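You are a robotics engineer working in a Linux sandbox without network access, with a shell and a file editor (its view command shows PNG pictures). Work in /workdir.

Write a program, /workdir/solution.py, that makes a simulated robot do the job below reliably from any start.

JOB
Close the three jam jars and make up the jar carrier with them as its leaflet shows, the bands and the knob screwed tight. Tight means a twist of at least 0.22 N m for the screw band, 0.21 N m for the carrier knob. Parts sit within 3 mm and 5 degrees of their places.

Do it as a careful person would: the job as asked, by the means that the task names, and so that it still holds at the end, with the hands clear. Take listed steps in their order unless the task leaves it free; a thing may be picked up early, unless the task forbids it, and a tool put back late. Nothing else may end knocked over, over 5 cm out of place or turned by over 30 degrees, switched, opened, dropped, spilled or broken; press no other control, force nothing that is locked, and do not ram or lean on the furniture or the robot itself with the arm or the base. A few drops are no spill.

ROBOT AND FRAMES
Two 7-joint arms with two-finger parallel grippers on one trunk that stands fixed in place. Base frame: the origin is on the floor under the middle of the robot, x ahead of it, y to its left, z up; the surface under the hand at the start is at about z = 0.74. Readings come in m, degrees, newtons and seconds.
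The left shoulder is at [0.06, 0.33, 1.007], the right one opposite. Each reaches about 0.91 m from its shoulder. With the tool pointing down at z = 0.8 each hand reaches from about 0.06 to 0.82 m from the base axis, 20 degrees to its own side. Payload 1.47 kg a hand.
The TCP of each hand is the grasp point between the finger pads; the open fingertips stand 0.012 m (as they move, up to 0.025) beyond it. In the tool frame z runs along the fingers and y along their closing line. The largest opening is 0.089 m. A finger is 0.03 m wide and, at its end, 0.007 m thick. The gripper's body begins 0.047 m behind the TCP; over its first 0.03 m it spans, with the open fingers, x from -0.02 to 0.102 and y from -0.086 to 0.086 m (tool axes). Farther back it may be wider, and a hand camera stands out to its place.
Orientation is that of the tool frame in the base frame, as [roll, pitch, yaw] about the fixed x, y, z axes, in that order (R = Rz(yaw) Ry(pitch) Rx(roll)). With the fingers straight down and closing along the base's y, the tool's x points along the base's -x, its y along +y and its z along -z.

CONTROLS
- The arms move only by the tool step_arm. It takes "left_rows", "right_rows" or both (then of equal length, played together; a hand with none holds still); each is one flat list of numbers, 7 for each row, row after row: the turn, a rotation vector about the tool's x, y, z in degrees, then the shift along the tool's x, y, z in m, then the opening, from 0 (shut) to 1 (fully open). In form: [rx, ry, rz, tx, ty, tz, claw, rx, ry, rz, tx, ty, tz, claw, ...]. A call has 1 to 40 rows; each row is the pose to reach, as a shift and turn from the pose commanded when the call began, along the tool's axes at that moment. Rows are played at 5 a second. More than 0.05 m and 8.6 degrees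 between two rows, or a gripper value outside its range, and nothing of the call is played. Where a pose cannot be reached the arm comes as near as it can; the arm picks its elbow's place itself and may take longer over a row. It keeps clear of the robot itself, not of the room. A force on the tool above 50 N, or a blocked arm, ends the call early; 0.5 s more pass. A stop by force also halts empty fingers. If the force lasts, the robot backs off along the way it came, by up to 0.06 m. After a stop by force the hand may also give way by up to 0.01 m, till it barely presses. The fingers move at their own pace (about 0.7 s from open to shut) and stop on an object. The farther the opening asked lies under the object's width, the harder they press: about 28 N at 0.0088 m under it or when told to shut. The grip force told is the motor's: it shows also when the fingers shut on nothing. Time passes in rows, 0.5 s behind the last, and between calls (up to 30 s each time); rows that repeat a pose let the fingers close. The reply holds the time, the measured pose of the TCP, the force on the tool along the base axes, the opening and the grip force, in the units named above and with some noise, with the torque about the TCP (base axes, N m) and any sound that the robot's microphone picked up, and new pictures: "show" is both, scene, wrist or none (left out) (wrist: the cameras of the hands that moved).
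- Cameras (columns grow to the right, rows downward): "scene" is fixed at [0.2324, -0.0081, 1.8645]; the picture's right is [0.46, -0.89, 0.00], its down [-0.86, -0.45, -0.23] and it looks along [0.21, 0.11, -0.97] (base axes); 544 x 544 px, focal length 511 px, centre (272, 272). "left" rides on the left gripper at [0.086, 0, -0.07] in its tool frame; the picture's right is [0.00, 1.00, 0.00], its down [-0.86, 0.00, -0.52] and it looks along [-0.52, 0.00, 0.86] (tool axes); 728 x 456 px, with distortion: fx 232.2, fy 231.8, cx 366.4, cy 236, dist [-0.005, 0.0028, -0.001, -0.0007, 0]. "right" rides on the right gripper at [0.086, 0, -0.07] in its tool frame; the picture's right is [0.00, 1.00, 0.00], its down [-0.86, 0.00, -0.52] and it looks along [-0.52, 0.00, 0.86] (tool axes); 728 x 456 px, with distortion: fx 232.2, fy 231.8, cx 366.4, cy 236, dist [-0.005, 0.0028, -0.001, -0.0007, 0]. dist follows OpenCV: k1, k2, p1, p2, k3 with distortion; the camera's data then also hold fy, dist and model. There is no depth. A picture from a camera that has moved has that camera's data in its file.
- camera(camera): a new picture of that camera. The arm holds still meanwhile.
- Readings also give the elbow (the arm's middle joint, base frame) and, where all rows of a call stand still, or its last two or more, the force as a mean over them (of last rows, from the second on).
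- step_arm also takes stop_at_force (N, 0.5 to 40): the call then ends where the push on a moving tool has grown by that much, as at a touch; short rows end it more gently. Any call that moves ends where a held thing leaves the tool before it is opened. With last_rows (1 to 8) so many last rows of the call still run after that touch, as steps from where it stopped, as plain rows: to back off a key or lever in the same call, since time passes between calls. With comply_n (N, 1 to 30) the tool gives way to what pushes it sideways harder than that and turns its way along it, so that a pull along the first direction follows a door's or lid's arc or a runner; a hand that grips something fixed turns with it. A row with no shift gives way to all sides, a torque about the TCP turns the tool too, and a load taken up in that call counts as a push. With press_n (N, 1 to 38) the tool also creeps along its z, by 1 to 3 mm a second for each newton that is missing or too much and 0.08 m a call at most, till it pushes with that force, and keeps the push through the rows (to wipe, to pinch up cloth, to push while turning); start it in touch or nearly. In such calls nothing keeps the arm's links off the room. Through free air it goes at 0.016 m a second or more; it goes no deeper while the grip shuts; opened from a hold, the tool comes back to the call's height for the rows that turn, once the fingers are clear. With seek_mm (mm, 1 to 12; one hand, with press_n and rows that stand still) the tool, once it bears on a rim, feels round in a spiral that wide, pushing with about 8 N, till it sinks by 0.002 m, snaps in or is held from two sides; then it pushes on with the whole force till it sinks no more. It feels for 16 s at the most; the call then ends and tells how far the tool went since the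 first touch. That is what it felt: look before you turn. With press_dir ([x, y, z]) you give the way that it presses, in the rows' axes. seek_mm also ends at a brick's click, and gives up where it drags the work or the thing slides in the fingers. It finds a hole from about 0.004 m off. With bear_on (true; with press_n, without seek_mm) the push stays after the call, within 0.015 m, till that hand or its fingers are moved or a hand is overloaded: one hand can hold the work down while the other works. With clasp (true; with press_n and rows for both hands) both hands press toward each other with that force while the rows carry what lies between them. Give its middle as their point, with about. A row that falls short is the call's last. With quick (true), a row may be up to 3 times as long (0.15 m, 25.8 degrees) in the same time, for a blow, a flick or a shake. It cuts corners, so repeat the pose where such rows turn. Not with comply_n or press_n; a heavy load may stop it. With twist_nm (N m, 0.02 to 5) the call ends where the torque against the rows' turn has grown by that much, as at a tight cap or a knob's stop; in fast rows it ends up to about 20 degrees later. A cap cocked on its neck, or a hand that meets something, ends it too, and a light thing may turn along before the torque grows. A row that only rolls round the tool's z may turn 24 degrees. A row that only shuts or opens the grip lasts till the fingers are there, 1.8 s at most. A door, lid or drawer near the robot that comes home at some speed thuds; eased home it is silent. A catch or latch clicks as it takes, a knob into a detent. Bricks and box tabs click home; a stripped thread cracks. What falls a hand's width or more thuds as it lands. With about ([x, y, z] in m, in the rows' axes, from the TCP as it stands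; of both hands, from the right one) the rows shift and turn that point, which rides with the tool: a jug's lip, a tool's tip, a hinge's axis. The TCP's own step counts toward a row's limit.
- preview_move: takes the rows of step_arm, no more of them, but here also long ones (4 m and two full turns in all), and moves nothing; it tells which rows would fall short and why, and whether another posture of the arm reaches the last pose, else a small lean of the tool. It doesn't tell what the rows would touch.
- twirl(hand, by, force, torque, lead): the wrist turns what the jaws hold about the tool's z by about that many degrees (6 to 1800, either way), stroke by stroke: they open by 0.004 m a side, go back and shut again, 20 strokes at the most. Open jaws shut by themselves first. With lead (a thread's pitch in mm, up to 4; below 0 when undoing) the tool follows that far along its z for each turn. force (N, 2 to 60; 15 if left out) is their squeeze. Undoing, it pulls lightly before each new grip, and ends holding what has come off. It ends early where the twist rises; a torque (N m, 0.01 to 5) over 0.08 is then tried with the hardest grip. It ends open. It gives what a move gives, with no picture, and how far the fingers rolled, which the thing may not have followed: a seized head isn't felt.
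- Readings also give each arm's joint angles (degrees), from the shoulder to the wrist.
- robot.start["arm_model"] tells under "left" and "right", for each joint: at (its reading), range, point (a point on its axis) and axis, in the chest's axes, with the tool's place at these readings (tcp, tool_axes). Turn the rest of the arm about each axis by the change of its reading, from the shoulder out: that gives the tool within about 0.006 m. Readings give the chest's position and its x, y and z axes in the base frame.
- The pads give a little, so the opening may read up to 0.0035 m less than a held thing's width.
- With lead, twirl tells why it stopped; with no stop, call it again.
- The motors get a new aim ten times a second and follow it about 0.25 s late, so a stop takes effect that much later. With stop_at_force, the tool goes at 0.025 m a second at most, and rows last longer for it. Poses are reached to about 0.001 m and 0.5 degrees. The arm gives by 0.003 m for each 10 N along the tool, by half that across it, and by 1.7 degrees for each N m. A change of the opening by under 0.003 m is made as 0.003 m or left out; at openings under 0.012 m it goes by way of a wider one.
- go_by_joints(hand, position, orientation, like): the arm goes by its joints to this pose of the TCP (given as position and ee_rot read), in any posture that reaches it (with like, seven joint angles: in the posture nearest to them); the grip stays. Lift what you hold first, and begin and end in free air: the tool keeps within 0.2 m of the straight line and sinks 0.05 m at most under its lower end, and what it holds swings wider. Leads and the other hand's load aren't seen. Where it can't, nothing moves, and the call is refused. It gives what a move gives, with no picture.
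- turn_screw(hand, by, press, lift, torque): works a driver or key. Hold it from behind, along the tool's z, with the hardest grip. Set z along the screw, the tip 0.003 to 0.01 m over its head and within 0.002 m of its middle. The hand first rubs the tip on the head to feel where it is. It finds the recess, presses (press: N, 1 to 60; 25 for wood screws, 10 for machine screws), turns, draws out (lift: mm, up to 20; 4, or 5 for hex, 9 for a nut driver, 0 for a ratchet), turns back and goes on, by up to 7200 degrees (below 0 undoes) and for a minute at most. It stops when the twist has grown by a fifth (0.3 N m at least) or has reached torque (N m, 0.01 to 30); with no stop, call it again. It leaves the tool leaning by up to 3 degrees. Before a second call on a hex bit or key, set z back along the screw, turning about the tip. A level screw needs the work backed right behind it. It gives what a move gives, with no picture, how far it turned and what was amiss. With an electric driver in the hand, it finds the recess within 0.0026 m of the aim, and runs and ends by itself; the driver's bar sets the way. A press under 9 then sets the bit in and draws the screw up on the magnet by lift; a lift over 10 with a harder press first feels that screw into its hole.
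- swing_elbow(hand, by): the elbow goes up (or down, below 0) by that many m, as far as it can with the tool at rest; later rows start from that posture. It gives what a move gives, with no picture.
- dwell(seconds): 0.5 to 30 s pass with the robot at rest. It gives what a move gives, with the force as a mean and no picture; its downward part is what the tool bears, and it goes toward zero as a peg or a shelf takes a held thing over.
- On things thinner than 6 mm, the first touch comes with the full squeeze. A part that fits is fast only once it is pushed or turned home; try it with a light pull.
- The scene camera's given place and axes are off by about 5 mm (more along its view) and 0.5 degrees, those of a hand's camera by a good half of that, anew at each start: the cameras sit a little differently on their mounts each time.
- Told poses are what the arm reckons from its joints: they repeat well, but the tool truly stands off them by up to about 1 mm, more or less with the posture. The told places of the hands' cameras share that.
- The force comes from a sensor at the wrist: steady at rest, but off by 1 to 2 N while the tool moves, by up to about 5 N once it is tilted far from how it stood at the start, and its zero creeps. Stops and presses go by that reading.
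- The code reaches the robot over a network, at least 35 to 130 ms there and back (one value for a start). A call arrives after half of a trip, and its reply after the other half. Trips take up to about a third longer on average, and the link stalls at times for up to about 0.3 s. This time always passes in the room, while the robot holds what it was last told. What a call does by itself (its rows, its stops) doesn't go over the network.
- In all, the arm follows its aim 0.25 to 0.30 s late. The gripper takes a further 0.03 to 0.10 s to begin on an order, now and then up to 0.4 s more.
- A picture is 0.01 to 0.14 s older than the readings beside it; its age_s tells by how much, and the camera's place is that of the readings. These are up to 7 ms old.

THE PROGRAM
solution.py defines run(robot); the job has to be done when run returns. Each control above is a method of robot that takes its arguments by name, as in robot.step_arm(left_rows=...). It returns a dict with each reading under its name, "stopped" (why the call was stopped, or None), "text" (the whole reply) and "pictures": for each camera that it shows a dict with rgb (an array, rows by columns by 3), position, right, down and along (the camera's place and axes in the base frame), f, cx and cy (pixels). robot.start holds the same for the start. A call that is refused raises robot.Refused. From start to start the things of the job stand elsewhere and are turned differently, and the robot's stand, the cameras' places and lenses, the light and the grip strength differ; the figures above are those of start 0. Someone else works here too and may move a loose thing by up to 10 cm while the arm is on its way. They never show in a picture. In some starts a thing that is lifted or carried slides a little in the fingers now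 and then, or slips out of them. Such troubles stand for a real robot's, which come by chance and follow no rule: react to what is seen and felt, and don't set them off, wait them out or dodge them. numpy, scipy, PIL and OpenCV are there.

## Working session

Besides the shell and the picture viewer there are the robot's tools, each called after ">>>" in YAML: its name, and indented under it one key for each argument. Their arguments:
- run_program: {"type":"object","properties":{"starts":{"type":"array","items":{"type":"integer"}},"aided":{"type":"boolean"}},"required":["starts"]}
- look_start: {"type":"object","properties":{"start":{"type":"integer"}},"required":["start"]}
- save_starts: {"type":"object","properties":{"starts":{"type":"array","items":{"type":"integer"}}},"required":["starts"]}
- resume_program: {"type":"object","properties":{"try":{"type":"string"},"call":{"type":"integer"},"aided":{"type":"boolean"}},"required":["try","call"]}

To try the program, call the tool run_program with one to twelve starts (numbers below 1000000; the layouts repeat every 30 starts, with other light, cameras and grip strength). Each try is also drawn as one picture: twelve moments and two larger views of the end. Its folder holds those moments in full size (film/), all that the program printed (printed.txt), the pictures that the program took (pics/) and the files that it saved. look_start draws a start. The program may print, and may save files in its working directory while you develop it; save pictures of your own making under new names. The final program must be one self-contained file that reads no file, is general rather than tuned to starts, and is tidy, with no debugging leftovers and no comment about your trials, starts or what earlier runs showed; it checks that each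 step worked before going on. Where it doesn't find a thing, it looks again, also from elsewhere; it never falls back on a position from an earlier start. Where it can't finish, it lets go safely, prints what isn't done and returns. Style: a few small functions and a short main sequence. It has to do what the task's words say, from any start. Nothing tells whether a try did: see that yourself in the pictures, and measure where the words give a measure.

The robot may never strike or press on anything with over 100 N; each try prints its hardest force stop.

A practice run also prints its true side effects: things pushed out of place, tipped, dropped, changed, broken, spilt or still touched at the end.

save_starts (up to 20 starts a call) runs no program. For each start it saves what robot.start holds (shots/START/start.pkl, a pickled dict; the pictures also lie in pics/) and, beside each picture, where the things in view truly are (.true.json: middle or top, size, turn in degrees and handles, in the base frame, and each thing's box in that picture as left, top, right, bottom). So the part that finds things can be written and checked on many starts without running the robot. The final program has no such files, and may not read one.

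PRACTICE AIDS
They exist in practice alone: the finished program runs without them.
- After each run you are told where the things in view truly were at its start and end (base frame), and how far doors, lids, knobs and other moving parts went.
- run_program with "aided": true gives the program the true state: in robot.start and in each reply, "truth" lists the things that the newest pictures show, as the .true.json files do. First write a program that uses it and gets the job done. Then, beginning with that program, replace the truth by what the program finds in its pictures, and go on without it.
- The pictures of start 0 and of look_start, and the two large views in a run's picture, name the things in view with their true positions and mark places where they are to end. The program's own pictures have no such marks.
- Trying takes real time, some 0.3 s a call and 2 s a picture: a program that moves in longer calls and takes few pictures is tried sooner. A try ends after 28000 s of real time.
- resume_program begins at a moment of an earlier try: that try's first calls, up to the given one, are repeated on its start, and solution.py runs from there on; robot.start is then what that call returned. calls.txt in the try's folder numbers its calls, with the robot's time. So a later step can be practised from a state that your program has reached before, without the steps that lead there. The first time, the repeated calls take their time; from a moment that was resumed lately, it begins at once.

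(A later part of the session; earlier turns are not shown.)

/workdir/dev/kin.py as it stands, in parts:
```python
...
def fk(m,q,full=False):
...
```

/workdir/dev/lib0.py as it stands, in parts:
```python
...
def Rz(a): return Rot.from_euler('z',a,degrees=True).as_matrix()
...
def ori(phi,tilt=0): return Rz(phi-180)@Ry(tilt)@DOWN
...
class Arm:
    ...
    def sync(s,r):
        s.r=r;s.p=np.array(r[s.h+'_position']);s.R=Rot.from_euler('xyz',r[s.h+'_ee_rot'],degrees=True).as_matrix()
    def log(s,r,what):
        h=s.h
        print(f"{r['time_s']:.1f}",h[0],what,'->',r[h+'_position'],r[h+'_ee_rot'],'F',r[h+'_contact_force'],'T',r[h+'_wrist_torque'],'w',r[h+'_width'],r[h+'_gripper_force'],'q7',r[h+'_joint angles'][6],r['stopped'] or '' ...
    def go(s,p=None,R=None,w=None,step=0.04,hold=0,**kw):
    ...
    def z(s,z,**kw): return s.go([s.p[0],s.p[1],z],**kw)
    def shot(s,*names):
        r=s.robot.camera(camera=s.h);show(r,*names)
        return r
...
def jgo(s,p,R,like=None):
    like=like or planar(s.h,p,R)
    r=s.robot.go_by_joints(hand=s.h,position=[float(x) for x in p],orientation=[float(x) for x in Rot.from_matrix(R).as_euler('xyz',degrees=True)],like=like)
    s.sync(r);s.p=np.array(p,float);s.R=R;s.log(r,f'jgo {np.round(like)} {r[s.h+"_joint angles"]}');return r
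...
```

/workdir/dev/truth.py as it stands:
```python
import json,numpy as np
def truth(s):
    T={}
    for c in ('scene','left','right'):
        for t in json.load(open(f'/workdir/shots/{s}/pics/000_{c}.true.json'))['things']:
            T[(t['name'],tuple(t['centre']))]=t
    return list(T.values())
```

View /workdir/t.png

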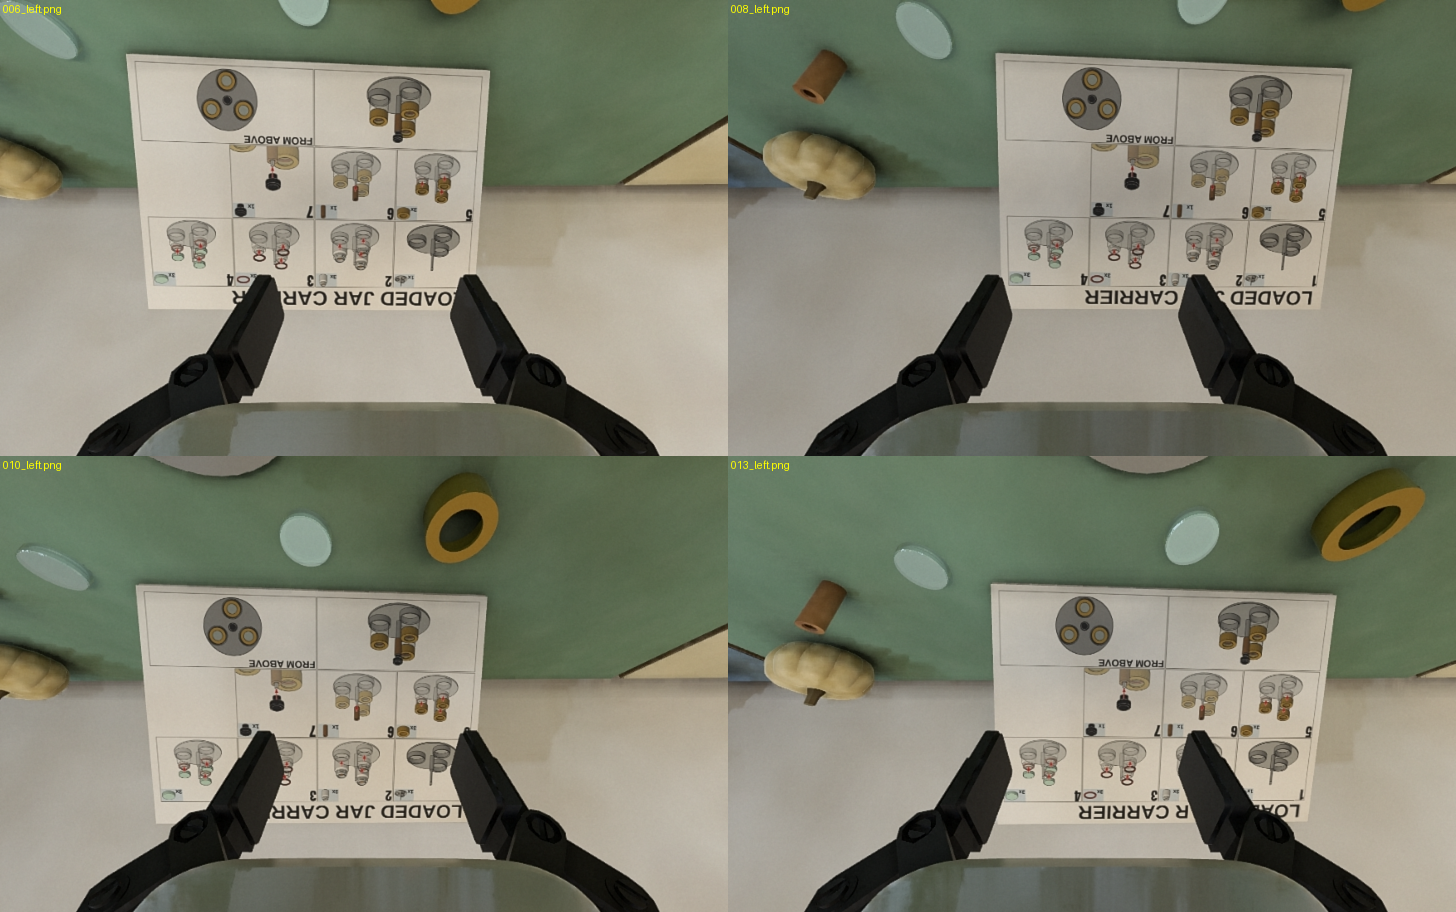

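```bash
cd /workdir && tail -n 30 runs/007*/printed.txt | cut -c1-260; tail -n 5 runs/007*/calls.txt | cut -c1-200; ls runs; head -c 1500 runs/008*/printed.txt
```

```text
    T glass disc lid [0.532, 0.035, 0.832] 21.0 0 [0.826, 0.838]
    T screw band [0.532, 0.036, 0.829] -176.0 0 [0.816, 0.843]
224.9 r go [0.5324 0.0363 0.8397] -> [0.5324, 0.0361, 0.8397] [179.8, -0.3, -110.1] F [0.1, 0.2, -0.3] T [-0.03, 0.01, 0.01] w 0.0659 0.1 q7 133.3  
228.1 r go [0.5324 0.0363 0.8397] -> [0.532, 0.0357, 0.8357] [-180.0, -0.3, -10.3] F [0.3, 0.5, -0.2] T [-0.07, 0.05, 0.0] w 0.0659 0.1 q7 42.2  
229.4 r go [0.5324 0.0363 0.8397] -> [0.532, 0.0357, 0.8357] [-180.0, -0.3, -10.2] F [0.3, 0.2, 0.0] T [-0.03, 0.0, 0.01] w 0.0564 27.8 q7 42.1  
232.6 r go [0.5324 0.0363 0.8397] -> [0.533, 0.0365, 0.8347] [-179.9, -0.1, -110.0] F [-0.4, -0.6, 5.5] T [-0.16, 0.13, 0.04] w 0.0564 28.2 q7 134.3  
    T glass-top jar [0.533, 0.036, 0.79] 90.0 0 [0.748, 0.832]
    T glass disc lid [0.533, 0.036, 0.832] 14.0 0 [0.826, 0.838]
    T screw band [0.533, 0.036, 0.828] 84.0 0 [0.815, 0.842]
234.5 r go [0.533  0.0365 0.8347] -> [0.5329, 0.0366, 0.8347] [-179.9, -0.1, -110.0] F [0.2, 0.6, 0.1] T [-0.08, 0.03, 0.01] w 0.0663 0.1 q7 134.4  
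237.7 r go [0.533  0.0365 0.8347] -> [0.5315, 0.0363, 0.8311] [-179.8, -0.3, -10.1] F [0.0, 0.4, -0.2] T [-0.04, -0.01, 0.01] w 0.0663 0.1 q7 43.1  
239.1 r go [0.533  0.0365 0.8347] -> [0.5321, 0.0356, 0.8309] [-179.9, -0.4, -10.2] F [0.1, -0.5, 0.4] T [-0.04, -0.04, 0.01] w 0.0568 27.8 q7 43.2  
242.2 r go [0.533  0.0365 0.8347] -> [0.5323, 0.0362, 0.8302] [-179.8, -0.1, -110.0] F [0.2, 0.0, 5.6] T [-0.16, 0.14, 0.06] w 0.0568 28.3 q7 135.2  
    T glass-top jar [0.532, 0.035, 0.79] 60.0 0 [0.748, 0.832]
    T glass disc lid [0.532, 0.035, 0.832] -16.0 0 [0.826, 0.838]
    T screw band [0.532, 0.035, 0.827] -15.0 0 [0.814, 0.841]
244.1 r go [0.5323 0.0362 0.8302] -> [0.5321, 0.0362, 0.8302] [-179.8, -0.1, -110.0] F [0.1, 0.2, 0.0] T [-0.01, 0.02, 0.0] w 0.0663 0.1 q7 135.3  
247.3 r go [0.5323 0.0362 0.8302] -> [0.532, 0.0361, 0.8258] [-179.9, 0.1, -10.1] F [-0.2, 0.4, -0.2] T [-0.06, -0.03, 0.01] w 0.0663 0.0 q7 43.7  
248.9 r go [0.5323 0.0362 0.8302] -> [0.5325, 0.036, 0.8263] [-179.9, 0.1, -10.1] F [0.6, 0.9, 0.4] T [-0.06, 0.02, 0.02] w 0.0564 28.3 q7 43.8  
252.1 r go [0.5323 0.0362 0.8302] -> [0.5326, 0.0364, 0.8264] [-179.9, 0.3, -109.9] F [-0.4, 0.8, 6.2] T [-0.06, -0.07, 0.05] w 0.0564 27.9 q7 135.7  
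    T glass-top jar [0.532, 0.037, 0.79] -39.0 0 [0.748, 0.832]
    T glass disc lid [0.532, 0.037, 0.832] -115.0 0 [0.826, 0.838]
    T screw band [0.532, 0.037, 0.827] -115.0 0 [0.814, 0.841]
254.0 r go [0.5326 0.0364 0.8264] -> [0.5325, 0.0362, 0.8264] [-179.8, 0.3, -110.0] F [0.5, 0.3, 0.0] T [-0.02, 0.07, 0.01] w 0.0663 0.1 q7 135.8  
257.2 r go [0.5326 0.0364 0.8264] -> [0.5317, 0.036, 0.8221] [-179.9, 0.2, -10.0] F [0.3, 0.3, 0.1] T [-0.04, 0.04, 0.0] w 0.0663 0.0 q7 44.5  
258.6 r go [0.5326 0.0364 0.8264] -> [0.5321, 0.0356, 0.8226] [-179.8, 0.1, -10.1] F [0.5, 0.2, 0.3] T [0.05, -0.01, 0.0] w 0.0572 28.2 q7 44.5  
261.8 r go [0.5326 0.0364 0.8264] -> [0.5328, 0.0369, 0.8227] [-179.7, 0.4, -109.9] F [0.5, 2.0, 5.3] T [-0.09, -0.16, 0.05] w 0.0572 27.8 q7 136.5  
    T glass-top jar [0.532, 0.037, 0.79] -139.0 0 [0.748, 0.832]
    T glass disc lid [0.533, 0.037, 0.832] 145.0 0 [0.826, 0.838]
    T screw band [0.533, 0.036, 0.828] 145.0 0 [0.814, 0.841]
179 254.0 s step_arm
180 257.2 s step_arm
181 258.6 s step_arm
182 261.8 s step_arm
183 261.8 s camera
002_start1
003_start0
004_start0
005_start0
006_start0
007_start0
008_start0
009_start4
010_start4
011_start4
263.8 r go [0.5328 0.0369 0.823 ] -> [0.5327, 0.0368, 0.823] [-179.6, 0.4, -110.0] F [0.4, 0.5, 0.2] T [-0.07, 0.06, 0.0] w 0.0663 0.0 q7 136.6  
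264.8 r go [0.5328 0.0369 0.87  ] -> [0.5326, 0.0354, 0.8652] [179.9, -0.2, -110.4] F [1.0, 0.3, -0.6] T [-0.04, 0.12, -0.01] w 0.0663 0.0 q7 138.1  
268.2 r go [0.532  0.0365 0.842 ] -> [0.5322, 0.0367, 0.8431] [-179.9, 0.3, -20.0] F [0.1, 0.5, 0.0] T [-0.07, 0.02, 0.0] w 0.0663 0.1 q7 54.1  
269.2 r go [0.532  0.0365 0.842 ] -> [0.5317, 0.0369, 0.8421] [-179.9, -0.4, -20.0] F [0.0, 0.3, -0.1] T [-0.05, 0.0, 0.01] w 0.0663 0.2 q7 54.6  
270.8 r go [0.532  0.0365 0.842 ] -> [0.5319, 0.037, 0.8414] [-179.9, -0.4, -20.0] F [0.2, 0.5, 0.4] T [-0.05, 0.01, 0.0] w 0.0564 27.7 q7 54.6  
273.2 r go [0.532  0.0365 0.842 ] -> [0.532, 0.0373, 0.8414] [180.0, -0.6, -20.0] F [-7.4, -5.0, 16.4] T [-0.31, 0.15, -0.03] w 0.0564 27.3 q7 54.8  
    T glass-top jar [0.532, 0.037, 0.79] -139.0 0 [0.748, 0.832]
    T screw band [0.532, 0.037, 0.827] 145.0 0 [0.814, 0.841]
274.3 r go [0.532  0.0373 0.8414] -> [0.532, 0.0375, 0.8407] [-179.9, 0.4, -29.7] F [-3.9, -3.2, 13.7] T [-0.28, 0.25, 0.14] w 0.0564 27.7 q7 63.0  
    T jar carrier [0.5, 0.09, 0.813] -90.0 0 [0.74, 0.887]
    T glass-top jar [0.532, 0.037, 0.79] -146.0 0 [0.748, 0.832]
    T screw band [0.532, 0.037, 0.827] 136.0 0 [0.814, 0.841]
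275.4 r go [0.532  0.0375 0.8407] -> [0.5324, 0.0377, 0.8405] [-179.9, -0.1, -40.1] F [-4.7, -2.6, 14.7] T [-0.27, 0.26, 0.11] w 0.056 27.0 q7 73.0  
    
```

```bash
cd /workdir && cat dev/lib0.py > solution.py && cat >> solution.py <<'E'
N=('glass-top jar','screw band')
def near(r):
    for t in r['truth']:
        if t['name'] in N and np.hypot(t['centre'][0]-0.532,t['centre'][1]-0.037)<0.02: print('   T',t['name'],t['centre'],t['yaw'],t['tilt'],t['foot_top_z'])
def run(robot):
    R=Arm(robot,'right')
    R.go(w=0.0663,hold=2)
    R.z(0.90,hold=1)
    R.go([0.532,0.037,0.90],ori(30),w=0.036,hold=3);R.sync(R.r)
    R.go([0.532,0.037,0.872],ori(30),hold=2)
    R.z(0.85,stop_at_force=4);near(robot.camera(camera='right'))
    for F in (10,20,30,38):
        R.go(hold=8,press_n=F)
        for k in range(2):
            R.go(R=Rz(-16)@R.R,hold=2,press_n=F);near(robot.camera(camera='right'))
    R.go(R=Rz(-16)@R.R,hold=2,press_n=38);near(robot.camera(camera='right'))
    R.z(0.90,hold=2);near(robot.camera(camera='right'))
E
```

```text
(no output)
```

>>> resume_program:
  try: "007_start0"
  call: 183
  aided: true

```text
start 0: the program ran to its end; ended at 299 s after 30 calls; force stops 0; side effects: none; picture: runs/012_start0/film.png
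truly, at the start (base frame, m): jar carrier middle [0.5, 0.09, 0.813], turned -90.0 degrees; glass-top jar middle [0.508, 0.4, 0.782], turned -78.0 degrees; sealing ring middle [0.486, -0.15, 0.756], turned -74.0 degrees; glass disc lid middle [0.65, 0.142, 0.746], turned 21.0 degrees; glass-top jar middle [0.523, 0.245, 0.782], turned 69.0 degrees; sealing ring middle [0.508, -0.229, 0.756], turned -74.0 degrees; glass disc lid middle [0.335, 0.083, 0.746], turned 23.0 degrees; glass-top jar middle [0.352, 0.518, 0.782], turned 145.0 degrees; sealing ring middle [0.53, -0.308, 0.756], turned -74.0 degrees; glass disc lid middle [0.68, -0.134, 0.746], turned 153.0 degrees; wooden sleeve middle [0.711, -0.265, 0.77], turned 14.0 degrees; screw band middle [0.63, 0.279, 0.753], turned -92.0 degrees; screw band middle [0.339, 0.17, 0.753], turned -157.0 degrees; screw band middle [0.405, 0.266, 0.753], turned -57.0 degrees; carrier knob middle [0.315, -0.12, 0.755], turned -16.0 degrees; ribbed drying board middle [0.508, -0.229, 0.747], turned -74.0 degrees
truly, at the end (base frame, m): jar carrier middle [0.5, 0.09, 0.813], turned -90.0 degrees; glass-top jar middle [0.531, 0.144, 0.79], turned -78.0 degrees; sealing ring middle [0.484, -0.151, 0.756], turned -76.0 degrees; glass disc lid middle [0.65, 0.142, 0.746], turned 21.0 degrees; glass-top jar middle [0.531, 0.036, 0.79], turned 135.0 degrees; glass disc lid middle [0.531, 0.036, 0.832], turned 58.0 degrees; glass-top jar middle [0.439, 0.09, 0.79], turned 145.0 degrees; sealing ring middle [0.529, -0.308, 0.756], turned -74.0 degrees; glass disc lid middle [0.68, -0.134, 0.746], turned 153.0 degrees; wooden sleeve middle [0.711, -0.265, 0.77], turned 14.0 degrees; screw band middle [0.63, 0.279, 0.753],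 turned -92.0 degrees; screw band middle [0.531, 0.036, 0.827], turned 45.0 degrees; screw band middle [0.405, 0.266, 0.753], turned -57.0 degrees; jar carrier leaflet middle [0.807, 0.134, 0.873], turned -93.0 degrees; ribbed drying board middle [0.507, -0.229, 0.747], turned -74.0 degrees
 -0.04, 0.01] w 0.0355 0.1 q7 64.5 stopped in row 4 (right hand): the held thing left the tool; the commanded pose is now the measured one stopped in row 4 (right hand): the held thing left the tool; the commanded pose is now the measured one
   T glass-top jar [0.531, 0.038, 0.79] 175.0 0 [0.748, 0.832]
   T screw band [0.531, 0.038, 0.827] 95.0 0 [0.814, 0.841]
285.7 r go [0.536  0.0366 0.8663] -> [0.5384, 0.0363, 0.8661] [180.0, -0.3, -31.5] F [-10.0, -8.7, 29.9] T [-0.56, 0.59, 0.11] w 0.034 9.8 q7 64.8  
287.7 r go [0.5384 0.0363 0.8661] -> [0.5414, 0.0351, 0.8659] [-179.8, -0.4, -47.0] F [-5.5, -8.3, 30.7] T [-0.49, 0.52, 0.19] w 0.0355 11.0 q7 79.1  
   T glass-top jar [0.532, 0.038, 0.79] 172.0 0 [0.748, 0.832]
   T screw band [0.532, 0.038, 0.827] 91.0 0 [0.814, 0.841]
289.6 r go [0.5414 0.0351 0.8659] -> [0.543, 0.0336, 0.866] [-179.8, -0.4, -63.6] F [-4.0, -9.9, 29.7] T [-0.51, 0.31, 0.13] w 0.0344 8.0 q7 94.3  
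   T glass-top jar [0.531, 0.038, 0.79] 163.0 0 [0.748, 0.832]
   T screw band [0.532, 0.038, 0.827] 82.0 0 [0.814, 0.841]
292.2 r go [0.543  0.0336 0.866 ] -> [0.5451, 0.0389, 0.8322] [-178.6, 0.3, -63.9] F [2.7, 1.2, 3.5] T [-0.05, 0.11, 0.0] w 0.0401 0.0 q7 94.0 stopped in row 9 (right hand): the held thing left the tool; the commanded pose is now the measured one stopped in row 9 (right hand): the held thing left the tool; the commanded pose is now the measured one
294.2 r go [0.5451 0.0389 0.8322] -> [0.548, 0.0394, 0.8262] [-179.4, 0.7, -79.5] F [-5.6, -6.7, 29.9] T [-0.19, 1.12, 0.22] w 0.0435 9.0 q7 107.9  
   T glass-top jar [0.531, 0.038, 0.79] 164.0 0 [0.748, 0.832]
   T screw band [0.531, 0.038, 0.827] 83.0 0 [0.814, 0.841]
295.6 r go [0.548  0.0394 0.8262] -> [0.5484, 0.0369, 0.8257] [179.9, 1.4, -95.1] F [-10.2, -12.7, 38.3] T [0.25, 1.49, 0.5] w 0.0448 11.8 q7 121.3  
   T glass-top jar [0.531, 0.038, 0.79] 155.0 1 [0.748, 0.833]
   T screw band [0.531, 0.039, 0.828] 66.0 1 [0.814, 0.842]
297.1 r go [0.5484 0.0369 0.8257] -> [0.5475, 0.0418, 0.8267] [180.0, 2.0, -111.0] F [-9.3, -6.6, 37.2] T [0.45, 1.28, 0.23] w 0.0452 12.5 q7 136.1  
   T glass-top jar [0.532, 0.041, 0.793] 137.0 7 [0.746, 0.839]
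   T screw band [0.531, 0.045, 0.83] 47.0 7 [0.812, 0.848]
298.6 r go [0.5475 0.0418 0.9   ] -> [0.5436, 0.0414, 0.8746] [-178.4, 0.7, -111.5] F [0.3, 0.7, 0.0] T [-0.09, 0.04, 0.01] w 0.0369 0.4 q7 139.8  
   T glass-top jar [0.531, 0.036, 0.79] 135.0 0 [0.748, 0.832]
   T screw band [0.531, 0.036, 0.827] 45.0 0 [0.814, 0.841]
```

```bash
cd /workdir && cut -c1-200 runs/012*/printed.txt | head -50; ls runs/012*/pics
```

```text
263.6 r go [0.5329 0.0369 0.8229] -> [0.5328, 0.0368, 0.8229] [-179.6, 0.4, -110.0] F [0.2, 0.5, 0.2] T [-0.08, 0.03, 0.0] w 0.0663 0.1 q7 136.6  
264.8 r go [0.5329 0.0369 0.9   ] -> [0.5326, 0.0362, 0.8963] [179.9, 0.1, -110.1] F [0.3, 0.2, -0.1] T [-0.02, 0.04, 0.01] w 0.0663 0.1 q7 138.5  
269.6 r go [0.532 0.037 0.9  ] -> [0.5321, 0.0363, 0.8958] [179.9, 0.7, 29.6] F [0.1, 0.3, 0.0] T [-0.04, 0.02, 0.01] w 0.0355 0.0 q7 7.7  
270.8 r go [0.532 0.037 0.872] -> [0.5311, 0.0369, 0.8717] [179.9, 0.1, 30.1] F [0.2, 0.4, 0.3] T [-0.05, 0.02, 0.01] w 0.0355 0.2 q7 7.4  
272.0 r go [0.532 0.037 0.85 ] -> [0.5313, 0.0369, 0.8661] [179.9, 0.1, 30.0] F [0.5, 0.6, 0.6] T [-0.06, 0.05, 0.01] w 0.0355 0.2 q7 7.5 stopped in row 1 (right hand): the force on the tool changed b
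   T glass-top jar [0.532, 0.036, 0.79] -140.0 0 [0.748, 0.832]
   T screw band [0.532, 0.036, 0.827] 144.0 0 [0.814, 0.841]
274.4 r go [0.5313 0.0369 0.8661] -> [0.5318, 0.0374, 0.866] [179.9, 0.1, 30.0] F [-3.8, -2.0, 9.7] T [-0.12, 0.19, -0.02] w 0.0359 0.0 q7 7.4  
275.8 r go [0.5318 0.0374 0.866 ] -> [0.5328, 0.0385, 0.866] [180.0, 0.0, 14.2] F [-2.0, -1.3, 10.1] T [-0.11, 0.07, 0.04] w 0.0359 1.0 q7 22.2  
   T glass-top jar [0.532, 0.037, 0.79] -151.0 0 [0.748, 0.832]
   T screw band [0.532, 0.037, 0.827] 132.0 0 [0.814, 0.841]
277.3 r go [0.5328 0.0385 0.866 ] -> [0.5326, 0.0384, 0.866] [180.0, 0.0, -1.9] F [-1.1, -0.9, 9.6] T [-0.14, 0.05, 0.06] w 0.0359 0.6 q7 37.4  
   T glass-top jar [0.532, 0.037, 0.79] -167.0 0 [0.748, 0.832]
   T screw band [0.532, 0.037, 0.827] 116.0 0 [0.814, 0.841]
279.8 r go [0.5326 0.0384 0.866 ] -> [0.5329, 0.0388, 0.8658] [179.9, -0.1, -1.9] F [-5.4, -3.1, 20.0] T [-0.39, 0.21, 0.05] w 0.0369 3.1 q7 37.5  
281.8 r go [0.5329 0.0388 0.8658] -> [0.5346, 0.0378, 0.8654] [180.0, -0.3, -17.8] F [-3.8, -4.1, 21.5] T [-0.39, 0.19, 0.04] w 0.0372 8.0 q7 52.3  
   T glass-top jar [0.532, 0.038, 0.79] -178.0 0 [0.748, 0.832]
   T screw band [0.532, 0.038, 0.827] 104.0 0 [0.814, 0.841]
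283.0 r go [0.5346 0.0378 0.8654] -> [0.536, 0.0366, 0.8663] [180.0, -0.2, -31.0] F [-0.1, 0.9, 0.0] T [-0.12, -0.04, 0.01] w 0.0355 0.1 q7 64.5 stopped in row 4 (right hand): the held thing left the 
   T glass-top jar [0.531, 0.038, 0.79] 175.0 0 [0.748, 0.832]
   T screw band [0.531, 0.038, 0.827] 95.0 0 [0.814, 0.841]
285.7 r go [0.536  0.0366 0.8663] -> [0.5384, 0.0363, 0.8661] [180.0, -0.3, -31.5] F [-10.0, -8.7, 29.9] T [-0.56, 0.59, 0.11] w 0.034 9.8 q7 64.8  
287.7 r go [0.5384 0.0363 0.8661] -> [0.5414, 0.0351, 0.8659] [-179.8, -0.4, -47.0] F [-5.5, -8.3, 30.7] T [-0.49, 0.52, 0.19] w 0.0355 11.0 q7 79.1  
   T glass-top jar [0.532, 0.038, 0.79] 172.0 0 [0.748, 0.832]
   T screw band [0.532, 0.038, 0.827] 91.0 0 [0.814, 0.841]
289.6 r go [0.5414 0.0351 0.8659] -> [0.543, 0.0336, 0.866] [-179.8, -0.4, -63.6] F [-4.0, -9.9, 29.7] T [-0.51, 0.31, 0.13] w 0.0344 8.0 q7 94.3  
   T glass-top jar [0.531, 0.038, 0.79] 163.0 0 [0.748, 0.832]
   T screw band [0.532, 0.038, 0.827] 82.0 0 [0.814, 0.841]
292.2 r go [0.543  0.0336 0.866 ] -> [0.5451, 0.0389, 0.8322] [-178.6, 0.3, -63.9] F [2.7, 1.2, 3.5] T [-0.05, 0.11, 0.0] w 0.0401 0.0 q7 94.0 stopped in row 9 (right hand): the held thing left the to
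294.2 r go [0.5451 0.0389 0.8322] -> [0.548, 0.0394, 0.8262] [-179.4, 0.7, -79.5] F [-5.6, -6.7, 29.9] T [-0.19, 1.12, 0.22] w 0.0435 9.0 q7 107.9  
   T glass-top jar [0.531, 0.038, 0.79] 164.0 0 [0.748, 0.832]
   T screw band [0.531, 0.038, 0.827] 83.0 0 [0.814, 0.841]
295.6 r go [0.548  0.0394 0.8262] -> [0.5484, 0.0369, 0.8257] [179.9, 1.4, -95.1] F [-10.2, -12.7, 38.3] T [0.25, 1.49, 0.5] w 0.0448 11.8 q7 121.3  
   T glass-top jar [0.531, 0.038, 0.79] 155.0 1 [0.748, 0.833]
   T screw band [0.531, 0.039, 0.828] 66.0 1 [0.814, 0.842]
297.1 r go [0.5484 0.0369 0.8257] -> [0.5475, 0.0418, 0.8267] [180.0, 2.0, -111.0] F [-9.3, -6.6, 37.2] T [0.45, 1.28, 0.23] w 0.0452 12.5 q7 136.1  
   T glass-top jar [0.532, 0.041, 0.793] 137.0 7 [0.746, 0.839]
   T screw band [0.531, 0.045, 0.83] 47.0 7 [0.812, 0.848]
298.6 r go [0.5475 0.0418 0.9   ] -> [0.5436, 0.0414, 0.8746] [-178.4, 0.7, -111.5] F [0.3, 0.7, 0.0] T [-0.09, 0.04, 0.01] w 0.0369 0.4 q7 139.8  
   T glass-top jar [0.531, 0.036, 0.79] 135.0 0 [0.748, 0.832]
   T screw band [0.531, 0.036, 0.827] 45.0 0 [0.814, 0.841]
221_right.json
221_right.png
227_right.json
227_right.png
231_right.json
231_right.png
233_right.json
233_right.png
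236_right.json
236_right.png
238_right.json
238_right.png
241_right.json
241_right.png
243_right.json
243_right.png
247_right.json
247_right.png
249_right.json
249_right.png
251_right.json
251_right.png
253_right.json
253_right.png
```

```bash
cd /workdir && cat > dev/reach.py <<'E'
import sys;sys.path.insert(0,'dev')
from truth import truth
import numpy as np
import matplotlib
S={'L':np.array([.06,.33]),'R':np.array([.06,-.33])}
for s in range(20):
    T=truth(s);c=[t for t in T if t['name']=='jar carrier']
    if not c: print(s,'no carrier');continue
    c=c[0];p=np.array(c['centre'][:2]);o=[]
    for a in(270,30,150):
        q=p+0.062*np.array([np.cos(np.radians(c['yaw']+a)),np.sin(np.radians(c['yaw']+a))])
        o.append('%.3f/%.3f'%tuple(np.linalg.norm(q-S[h]) for h in 'LR'))
    lf=[t for t in T if 'leaflet' in t['name']]
    print(s,p,c['yaw'],o,'post %.3f/%.3f'%tuple(np.linalg.norm(p-S[h]) for h in 'LR'),lf[0]['centre'][:2] if lf else None,lf[0]['yaw'] if lf else None,len(T),'ring',[ '%.2f/%.2f'%tuple(np.linalg.norm(np.array(t['centre'][:2])-S[h]) for h in 'LR') for t in T if 'ring' in t['name']])
E
python3 dev/reach.py 2>&1 || (sed -i '/matplotlib/d' dev/reach.py; python3 dev/reach.py); nproc; python3 -c "import cv2,scipy,numpy;print(cv2.__version__,scipy.__version__,numpy.__version__)"
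```

```text
Traceback (most recent call last):
  File "/workdir/dev/reach.py", line 4, in <module>
    import matplotlib
ModuleNotFoundError: No module named 'matplotlib'
0 [0.5  0.09] -90.0 ['0.448/0.565', '0.555/0.597', '0.507/0.668'] post 0.501/0.608 None None 16 ring ['0.64/0.46', '0.72/0.46', '0.79/0.47']
1 [0.561 0.086] -92.0 ['0.501/0.606', '0.608/0.641', '0.567/0.710'] post 0.557/0.651 None None 16 ring ['0.65/0.55', '0.70/0.51', '0.75/0.48']
2 [0.55 0.04] -90.0 ['0.517/0.566', '0.624/0.610', '0.572/0.672'] post 0.569/0.614 None None 16 ring ['0.71/0.54', '0.78/0.54', '0.85/0.54']
3 [0.644 0.068] 92.0 ['0.696/0.760', '0.590/0.712', '0.639/0.652'] post 0.640/0.707 None None 16 ring ['0.63/0.47', '0.69/0.45', '0.76/0.44']
4 [ 0.707 -0.032] -81.0 ['0.694/0.653', '0.799/0.730', '0.735/0.758'] post 0.741/0.712 None None 16 ring ['0.74/0.52', '0.81/0.51', '0.87/0.52']
5 [0.505 0.135] -98.0 ['0.426/0.609', '0.532/0.621', '0.505/0.705'] post 0.486/0.644 None None 16 ring ['0.56/0.51', '0.62/0.47', '0.68/0.44']
6 [0.502 0.133] 88.0 ['0.542/0.683', '0.437/0.662', '0.479/0.580'] post 0.484/0.640 None None 16 ring ['0.56/0.49', '0.62/0.44', '0.67/0.40']
7 [ 0.617 -0.057] -89.0 ['0.629/0.565', '0.735/0.629', '0.675/0.672'] post 0.678/0.620 None None 16 ring ['0.61/0.40', '0.68/0.38', '0.75/0.37']
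8 [0.51  0.083] 177.0 ['0.490/0.656', '0.481/0.551', '0.575/0.629'] post 0.513/0.611 None None 16 ring ['0.65/0.49', '0.70/0.45', '0.76/0.43']
9 [0.554 0.145] -83.0 ['0.473/0.637', '0.581/0.681', '0.534/0.743'] post 0.528/0.685 None None 16 ring ['0.59/0.53', '0.65/0.50', '0.71/0.47']
10 [0.561 0.032] -89.0 ['0.531/0.568', '0.638/0.616', '0.584/0.675'] post 0.583/0.618 None None 16 ring ['0.68/0.49', '0.73/0.45', '0.79/0.43']
11 [0.561 0.12 ] -92.0 ['0.486/0.630', '0.593/0.661', '0.557/0.733'] post 0.543/0.673 None None 16 ring ['0.62/0.49', '0.68/0.46', '0.75/0.45']
12 [0.507 0.11 ] 11.0 ['0.538/0.595', '0.525/0.689', '0.437/0.602'] post 0.498/0.627 None None 16 ring ['0.57/0.44', '0.64/0.42', '0.71/0.41']
13 [0.615 0.094] 178.0 ['0.584/0.739', '0.566/0.637', '0.664/0.723'] post 0.603/0.698 None None 16 ring ['0.63/0.50', '0.68/0.47', '0.75/0.45']
14 [0.481 0.154] -88.0 ['0.401/0.601', '0.508/0.626', '0.466/0.702'] post 0.456/0.641 None None 16 ring ['0.48/0.43', '0.54/0.36', '0.60/0.31']
15 [ 0.458 -0.014] 98.0 ['0.569/0.563', '0.465/0.512', '0.549/0.455'] post 0.526/0.508 None None 16 ring ['0.64/0.39', '0.70/0.35', '0.76/0.33']
16 [0.509 0.107] -87.0 ['0.448/0.581', '0.556/0.617', '0.506/0.686'] post 0.501/0.627 None None 16 ring ['0.57/0.47', '0.62/0.43', '0.68/0.39']
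17 [0.637 0.084] -86.0 ['0.573/0.658', '0.680/0.711', '0.633/0.765'] post 0.627/0.710 None None 16 ring ['0.57/0.48', '0.63/0.43', '0.69/0.40']
18 [ 0.595 -0.051] -87.0 ['0.609/0.548', '0.715/0.612', '0.651/0.655'] post 0.657/0.603 None None 16 ring ['0.75/0.50', '0.80/0.46', '0.85/0.44']
19 [0.519 0.044] 180.0 ['0.511/0.633', '0.515/0.531', '0.603/0.617'] post 0.541/0.592 None None 16 ring ['0.60/0.45', '0.66/0.41', '0.73/0.39']
2
4.12.0 1.16.1 2.3.5
```

```bash
cd /workdir && cat dev/kin.py && python3 - <<'E'
import pickle,sys,numpy as np
sys.path.insert(0,'dev')
from truth import truth
s=pickle.load(open('shots/0/start.pkl','rb'))
for h in('left','right'):
    print(h,s['arm_model'][h])
import collections
D=collections.defaultdict(set)
for k in range(20):
    for t in truth(k): D[t['name']].add((tuple(t['size']),tuple(t['foot_top_z'])))
for k,v in D.items():print(k,v)
print(truth(0)[0])
for k in range(20):
    s=pickle.load(open(f'shots/{k}/start.pkl','rb'));print(k,s['chest position'],s['left_position'],s['right_position'],round(s['pictures']['left']['f'],1),np.round(s['pictures']['left']['dist'],3))
E
```

```text
import numpy as np,pickle
from scipy.spatial.transform import Rotation as Rot
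def fk(m,q,full=False):
    R=np.eye(3);t=np.zeros(3);pts=[];ax=[]
    for a,p,at,qi in zip(m['axis'],m['point'],m['at'],q):
        a=np.array(a);a=a/np.linalg.norm(a);p=np.array(p)
        pts.append(R@p+t);ax.append(R@a)
        Q=Rot.from_rotvec(a*np.radians(qi-at)).as_matrix()
        t=R@(p-Q@p)+t;R=R@Q
    o=np.array([0,0,1.007])
    P=R@np.array(m['tcp'])+t+o;T=R@np.array(m['tool_axes']).T
    return (P,T,np.array(pts)+o,np.array(ax)) if full else (P,T)
left {'at': [37.29, -21.25, -14.87, 117.7, -5.37, 82.83, -155.89], 'range': [[-175.0, 175.0], [-116.0, 118.0], [-175.0, 175.0], [-3.0, 181.0], [-175.0, 175.0], [-95.0, 178.0], [-175.0, 175.0]], 'point': [[0.06, 0.33, 0.0], [0.06, 0.33, 0.0], [-0.0245, 0.3943, 0.2731], [0.0213, 0.3764, 0.2915], [0.3433, 0.2406, 0.3259], [0.3433, 0.2406, 0.3259], [0.4129, 0.2096, 0.229]], 'axis': [[0.0, 0.0, -1.0], [0.6058, 0.7956, 0.0], [0.2883, -0.2195, -0.932], [0.3952, 0.9139, -0.093], [-0.9062, 0.4045, 0.1231], [0.4076, 0.9132, -0.0001], [-0.0015, 0.0008, 1.0]], 'slides': [False, False, False, False, False, False, False], 'tcp': [0.4131, 0.2095, 0.0792], 'tool_axes': [[-1.0, -0.0011, -0.0015], [-0.0011, 1.0, -0.0008], [0.0015, -0.0008, -1.0]]}
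right {'at': [49.58, -17.22, -11.72, 116.53, -3.49, 80.31, -141.05], 'range': [[-175.0, 175.0], [-116.0, 118.0], [-175.0, 175.0], [-3.0, 181.0], [-175.0, 175.0], [-95.0, 178.0], [-175.0, 175.0]], 'point': [[0.06, -0.33, 0.0], [0.06, -0.33, 0.0], [0.0038, -0.396, 0.2799], [0.0437, -0.3656, 0.2951], [0.3193, -0.1488, 0.3141], [0.3193, -0.1488, 0.3141], [0.3785, -0.101, 0.2172]], 'axis': [[0.0, 0.0, 1.0], [-0.7613, 0.6484, 0.0], [-0.192, -0.2254, 0.9552], [-0.6196, 0.7826, 0.0602], [0.7667, 0.6199, -0.1672], [-0.6287, 0.7776, 0.0001], [0.0008, 0.0007, -1.0]], 'slides': [False, False, False, False, False, False, False], 'tcp': [0.3786, -0.1008, 0.0674], 'tool_axes': [[-1.0, -0.0001, -0.0008], [-0.0001, 1.0, 0.0007], [0.0008, 0.0007, -1.0]]}
jar carrier {((0.2, 0.2, 0.147), (0.74, 0.887))}
glass-top jar {((0.058, 0.058, 0.084), (0.74, 0.824))}
sealing ring {((0.049, 0.049, 0.004), (0.754, 0.758))}
glass disc lid {((0.049, 0.049, 0.012), (0.74, 0.752))}
wooden sleeve {((0.022, 0.022, 0.06), (0.74, 0.8))}
screw band {((0.057, 0.057, 0.027), (0.74, 0.767))}
carrier knob {((0.032, 0.032, 0.03), (0.74, 0.77))}
ribbed drying board {((0.25, 0.06, 0.014), (0.74, 0.754))}
{'name': 'jar carrier', 'centre': [0.5, 0.09, 0.813], 'size': [0.2, 0.2, 0.147], 'yaw': -90.0, 'tilt': 0, 'foot_top_z': [0.74, 0.887], 'box': [413, 168, 519, 268]}
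0 [-0.0, 0.0001, 1.007] [0.4132, 0.2094, 1.0861] [0.3785, -0.1006, 1.0745] 232.2 [-0.005  0.003 -0.001 -0.001  0.   ]
1 [-0.0001, 0.0001, 1.0071] [0.4308, 0.1711, 1.0592] [0.4446, -0.129, 0.9867] 232.2 [-0.005  0.003 -0.001 -0.001  0.   ]
2 [-0.0002, 0.0, 1.0072] [0.4761, 0.242, 1.013] [0.4453, -0.1266, 1.0596] 232.2 [-0.005  0.003 -0.001 -0.001  0.   ]
3 [0.0, -0.0, 1.007] [0.4519, 0.0997, 1.0311] [0.3914, -0.2472, 1.0917] 232.2 [-0.005  0.003 -0.001 -0.001  0.   ]
4 [-0.0002, -0.0, 1.0071] [0.3714, 0.124, 1.0723] [0.4331, -0.2726, 1.0049] 232.2 [-0.005  0.003 -0.001 -0.001  0.   ]
5 [-0.0001, 0.0, 1.0069] [0.4625, 0.2914, 1.0253] [0.4506, -0.1043, 1.0246] 232.2 [-0.005  0.003 -0.001 -0.001  0.   ]
6 [0.0001, 0.0, 1.007] [0.4117, 0.2115, 1.0551] [0.5976, -0.2517, 0.9983] 232.2 [-0.005  0.003 -0.001 -0.001  0.   ]
7 [0.0002, 0.0, 1.007] [0.447, 0.1175, 1.0525] [0.4676, -0.3725, 1.0605] 232.2 [-0.005  0.003 -0.001 -0.001  0.   ]
8 [0.0, 0.0, 1.0069] [0.4346, 0.1601, 1.0616] [0.4262, -0.1801, 1.0008] 232.2 [-0.005  0.003 -0.001 -0.001  0.   ]
9 [-0.0002, 0.0, 1.007] [0.4135, 0.2085, 1.039] [0.4295, -0.1714, 1.0487] 232.2 [-0.005  0.003 -0.001 -0.001  0.   ]
10 [0.0001, -0.0001, 1.0071] [0.3645, 0.141, 1.0802] [0.4297, -0.2382, 1.0409] 232.2 [-0.005  0.003 -0.001 -0.001  0.   ]
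11 [0.0002, 0.0001, 1.007] [0.4182, 0.198, 1.0211] [0.4457, -0.1241, 1.053] 232.2 [-0.005  0.003 -0.001 -0.001  0.   ]
12 [-0.0, -0.0, 1.0071] [0.4045, 0.2243, 1.0915] [0.3826, -0.0826, 1.0827] 232.2 [-0.005  0.003 -0.001 -0.001  0.   ]
13 [-0.0, -0.0, 1.007] [0.4223, 0.1892, 1.0865] [0.373, -0.1195, 1.0834] 232.2 [-0.005  0.003 -0.001 -0.001  0.   ]
14 [-0.0, 0.0, 1.0069] [0.3579, 0.1593, 1.0907] [0.451, -0.1039, 1.0501] 232.2 [-0.005  0.003 -0.001 -0.001  0.   ]
15 [0.0, 0.0001, 1.007] [0.4449, 0.1287, 1.0301] [0.4294, -0.3167, 1.0121] 232.2 [-0.005  0.003 -0.001 -0.001  0.   ]
16 [-0.0, 0.0001, 1.0071] [0.4032, 0.2272, 1.0797] [0.5045, -0.2325, 0.9964] 232.2 [-0.005  0.003 -0.001 -0.001  0.   ]
17 [0.0, 0.0, 1.0069] [0.4088, 0.2173, 1.086] [0.4334, -0.162, 1.073] 232.2 [-0.005  0.003 -0.001 -0.001  0.   ]
18 [-0.0002, 0.0001, 1.0071] [0.4535, 0.092, 1.0376] [0.4216, -0.334, 1.0901] 232.2 [-0.005  0.003 -0.001 -0.001  0.   ]
19 [-0.0002, 0.0, 1.0071] [0.4477, 0.1171, 1.0377] [0.4853, -0.2738, 1.0124] 232.2 [-0.005  0.003 -0.001 -0.001  0.   ]
```

```bash
cd /workdir && cat > dev/ik.py <<'E'
import sys;sys.path.insert(0,'/workdir/dev')
import numpy as np,pickle
from kin import fk
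from scipy.spatial.transform import Rotation as Rot
from scipy.optimize import least_squares
M=pickle.load(open('/workdir/shots/0/start.pkl','rb'))['arm_model']
def ik(h,p,R,q0):
    rg=np.array(M[h]['range'])
    def f(q):
        P,T=fk(M[h],q);return np.r_[(P-p)*1000,Rot.from_matrix(T.T@R).as_rotvec(degrees=True)*5,q[2]*0.05]
    s=least_squares(f,np.clip(q0,rg[:,0]+1,rg[:,1]-1),bounds=(rg[:,0],rg[:,1]));return s.x,np.linalg.norm(s.fun[:6])
if __name__=='__main__':
  rng=np.random.default_rng(0)
  for h,sg in(('left',1),('right',-1)):
    for up in(1,-1):
      for al in(-90,-70):
        a=np.radians(al*sg);z=np.array([np.cos(a),np.sin(a),0]);x=np.array([0,0,up]);R=np.c_[x,np.cross(z,x),z]
        out=set()
        for k in range(25):
            q,e=ik(h,np.array([0.5,0,1.0]),R,np.r_[0,-10,0,100,rng.uniform(-170,170),rng.uniform(-90,170),rng.uniform(-170,170)])
            if e<1: out.add(tuple(np.round(q).astype(int).tolist()))
        print(h,'cam up' if up>0 else 'cam down',al,out)
E
python3 dev/ik.py
```

```text
left cam up -90 {(10, 43, 0, 105, -82, -85, 32), (85, 93, -89, 133, -175, 138, -87), (-41, 92, 92, 96, 175, -35, 93), (-96, -116, 87, 131, -145, 131, -65), (12, 15, 0, 126, 99, 83, -142), (139, -89, -93, 96, -175, -35, 85)}
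left cam up -70 {(-59, 67, 93, 132, 115, 13, 175), (105, 117, -88, 145, -156, 107, -68), (-54, 91, 90, 120, 175, -5, 95), (-76, -95, 91, 146, -175, 112, -87), (124, -81, -84, 126, 129, 1, 151), (-76, -67, 90, 146, 160, 108, -110), (19, 4, 0, 140, 123, 68, -150), (14, 33, 0, 129, -58, -80, 16), (131, -116, -70, 137, 64, -34, -162)}
left cam down -90 {(10, 43, 0, 105, -82, -85, -148), (-41, 92, 92, 96, 175, -35, -87), (-96, -116, 87, 131, -145, 131, 115), (12, 15, 0, 126, 99, 83, 38), (139, -89, -93, 96, -175, -35, -95)}
left cam down -70 {(105, 117, -88, 145, -156, 107, 112), (19, 4, 0, 140, 123, 68, 30), (14, 33, 0, 129, -58, -80, -164), (126, -92, -92, 120, -175, -5, -97)}
right cam up -90 {(10, 43, 0, 105, -82, -85, 32), (85, 93, -89, 133, -175, 138, -87), (12, 15, 0, 126, 99, 82, -142), (-41, 92, 92, 96, 175, -35, 93), (139, -89, -93, 96, -175, -35, 85)}
right cam up -70 {(-59, 67, 93, 132, 115, 13, 175), (105, 117, -88, 145, -156, 107, -68), (126, -92, -92, 120, -175, -5, 83), (19, 4, 0, 140, 123, 68, -150), (14, 33, 0, 129, -58, -80, 16), (131, -116, -70, 137, 64, -34, -162)}
right cam down -90 {(85, 93, -89, 133, -175, 138, 93), (12, 15, 0, 126, 99, 82, 38), (139, -89, -93, 96, -175, -35, -95), (10, 43, 0, 104, -82, -85, -148)}
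right cam down -70 {(19, 4, 0, 139, 123, 68, 30), (-76, -95, 91, 146, -175, 112, 93), (-76, -67, 90, 146, 160, 109, 70), (14, 33, 0, 129, -58, -80, -164), (-36, 49, 54, 133, -67, -51, 175), (131, -116, -70, 137, 64, -34, 18)}
```

```bash
cd /workdir && cat dev/lib0.py > solution.py && cat >> solution.py <<'E'
N=('glass-top jar','screw band','glass disc lid','sealing ring')
def near(r,x=0.5,y=0):
    print('   T',' ; '.join(f"{t['name'][-4:]} {t['centre']} {t['yaw']} {t['tilt']}" for t in r['truth'] if t['name'] in N and np.hypot(t['centre'][0]-x,t['centre'][1]-y)<0.02 and t['centre'][2]>0.77))
def run(robot):
    R=Arm(robot,'right');L=Arm(robot,'left')
    R.go(w=0.0663,hold=2)
    R.z(0.89,hold=1)
    R.go([0.532,0.037,0.89],ori(-60),hold=3);R.sync(R.r)
    R.go([0.532,0.037,0.849],ori(-60),hold=2);R.sync(R.r)
    R.go([0.532,0.037,0.849],ori(-60),hold=2)
    R.go(w=0,hold=2);R.shot()
    R.z(0.88,step=0.01,hold=3);R.shot()
    R.z(1.08)
    R.go([0.5,0,1.08],ori(90),hold=3);near(R.shot())
    H=np.array([[0,-1,0],[0,0,-1],[-1,0,0.]]);H[:,1]=np.cross(H[:,2],H[:,0])
    L.jgo([0.5,0.13,1.01],H,like=[0,15,0,126,99,83,38])
    L.go(w=W,hold=1);L.shot()
    L.go([0.5,0,1.01],hold=2,stop_at_force=8);L.shot()
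    L.go(w=0,hold=3);L.shot();r=R.shot();near(r)
    R.log(r,'held');robot.camera(camera='scene')
    for k in range(30):
        r=R.go(R=Rz(-4)@R.R,hold=3)
        if k%3==2: near(robot.camera(camera='right'))
        if abs(r['right_wrist_torque'][2])>0.9:break
    R.go(w=0.07,hold=3);near(robot.camera(camera='right'))
    R.go(w=0,hold=3)
    for k in range(10):
        r=R.go(R=Rz(2)@R.R,hold=3)
        if k%3==2: near(robot.camera(camera='right'))
E
```

```text
(no output)
```

>>> resume_program:
  try: "007_start0"
  call: 183
  aided: true

```text
start 0: the program crashed; ended at 294 s after 20 calls; force stops 0; side effects: jc jar1 is still touched; jc band1 is still touched; picture: runs/013_start0/film.png
truly, at the start (base frame, m): jar carrier middle [0.5, 0.09, 0.813], turned -90.0 degrees; glass-top jar middle [0.508, 0.4, 0.782], turned -78.0 degrees; sealing ring middle [0.486, -0.15, 0.756], turned -74.0 degrees; glass disc lid middle [0.65, 0.142, 0.746], turned 21.0 degrees; glass-top jar middle [0.523, 0.245, 0.782], turned 69.0 degrees; sealing ring middle [0.508, -0.229, 0.756], turned -74.0 degrees; glass disc lid middle [0.335, 0.083, 0.746], turned 23.0 degrees; glass-top jar middle [0.352, 0.518, 0.782], turned 145.0 degrees; sealing ring middle [0.53, -0.308, 0.756], turned -74.0 degrees; glass disc lid middle [0.68, -0.134, 0.746], turned 153.0 degrees; wooden sleeve middle [0.711, -0.265, 0.77], turned 14.0 degrees; screw band middle [0.63, 0.279, 0.753], turned -92.0 degrees; screw band middle [0.339, 0.17, 0.753], turned -157.0 degrees; screw band middle [0.405, 0.266, 0.753], turned -57.0 degrees; carrier knob middle [0.315, -0.12, 0.755], turned -16.0 degrees; ribbed drying board middle [0.508, -0.229, 0.747], turned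 -74.0 degrees
truly, at the end (base frame, m): jar carrier middle [0.5, 0.09, 0.813], turned -90.0 degrees; glass-top jar middle [0.531, 0.144, 0.79], turned -78.0 degrees; sealing ring middle [0.484, -0.151, 0.756], turned -76.0 degrees; glass disc lid middle [0.65, 0.142, 0.746], turned 21.0 degrees; glass-top jar middle [0.5, 0.001, 1.021], turned 10.0 degrees; glass disc lid middle [0.5, 0.0, 1.063], turned -66.0 degrees; glass-top jar middle [0.439, 0.09, 0.79], turned 145.0 degrees; glass disc lid middle [0.68, -0.134, 0.746], turned 153.0 degrees; wooden sleeve middle [0.711, -0.265, 0.77], turned 14.0 degrees; screw band middle [0.63, 0.279, 0.753], turned -92.0 degrees; screw band middle [0.5, 0.0, 1.058], turned -66.0 degrees; screw band middle [0.405, 0.266, 0.753], turned -57.0 degrees; carrier knob middle [0.315, -0.12, 0.755], turned -16.0 degrees; ribbed drying board middle [0.507, -0.229, 0.747], turned -74.0 degrees; jar carrier leaflet middle [0.807, 0.134, 0.873], turned -93.0 degrees
.0368, 0.8494] [179.9, -0.1, -59.8] F [0.3, 0.6, 0.0] T [-0.07, 0.04, 0.0] w 0.0663 0.2 q7 91.1  
269.8 r go [0.532 0.037 0.849] -> [0.532, 0.0368, 0.8484] [179.9, 0.4, -59.8] F [0.3, 0.4, 0.2] T [-0.04, 0.03, 0.01] w 0.0663 0.1 q7 90.7  
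271.4 r go [0.532 0.037 0.849] -> [0.532, 0.0367, 0.8487] [180.0, 0.4, -59.8] F [0.1, 0.5, 0.3] T [-0.08, 0.03, 0.01] w 0.0568 27.8 q7 90.7  
273.4 r go [0.532 0.037 0.88 ] -> [0.5323, 0.037, 0.8794] [180.0, 0.4, -59.8] F [0.1, 0.3, -2.6] T [-0.03, 0.0, 0.0] w 0.0568 28.1 q7 91.3  
275.3 r go [0.532 0.037 1.08 ] -> [0.532, 0.0358, 1.0794] [179.9, 0.4, -59.9] F [0.4, 0.2, -3.1] T [-0.01, 0.04, 0.02] w 0.0568 27.7 q7 93.5  
280.4 r go [0.5  0.   1.08] -> [0.5005, -0.0007, 1.0794] [-179.7, -0.3, 89.7] F [0.1, 0.3, -2.8] T [-0.04, 0.02, 0.01] w 0.0568 27.7 q7 -53.3  
   T  jar [0.5, 0.001, 1.021] 10.0 1 ;  lid [0.5, 0.0, 1.063] -66.0 1 ; band [0.5, 0.0, 1.058] -66.0 1
284.7 l jgo [  0  15   0 126  99  83  38] [0.7, 12.9, -8.0, 127.4, 85.6, 96.1, 39.5] -> [0.4998, 0.1296, 1.0102] [30.1, 90.0, -60.0] F [-0.3, -0.3, 0.6] T [0.11, -0.01, 0.05] w 0.0756 0.0 q7 39.5  
285.9 l go [0.5  0.13 1.01] -> [0.5, 0.1296, 1.0103] [-137.6, 90.0, 132.3] F [-0.3, -0.5, 0.6] T [0.11, -0.01, 0.05] w 0.0883 0.1 q7 39.4  
292.1 l go [0.5  0.   1.01] -> [0.4995, -0.0002, 1.01] [40.3, 89.9, -49.8] F [-0.2, -0.3, 0.4] T [0.07, -0.01, 0.03] w 0.0883 0.1 q7 39.5  
294.0 l go [0.5  0.   1.01] -> [0.5, -0.0, 1.01] [41.4, 89.9, -48.7] F [0.0, -0.4, 0.4] T [0.09, -0.02, 0.04] w 0.0568 28.0 q7 39.5  
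   T  jar [0.5, 0.001, 1.021] 10.0 1 ;  lid [0.5, 0.0, 1.063] -66.0 1 ; band [0.5, 0.0, 1.058] -66.0 1
Traceback (most recent call last):
  File "solution.py", line 81, in run
    R.log(r,'held');robot.camera(camera='scene')
    ~~~~~^^^^^^^^^^
  File "solution.py", line 24, in log
    print(f"{r['time_s']:.1f}",h[0],what,'->',r[h+'_position'],r[h+'_ee_rot'],'F',r[h+'_contact_force'],'T',r[h+'_wrist_torque'],'w',r[h+'_width'],r[h+'_gripper_force'],'q7',r[h+'_joint angles'][6],r['stopped'] or '',extra(r))
             ~^^^^^^^^^^
KeyError: 'time_s'
```

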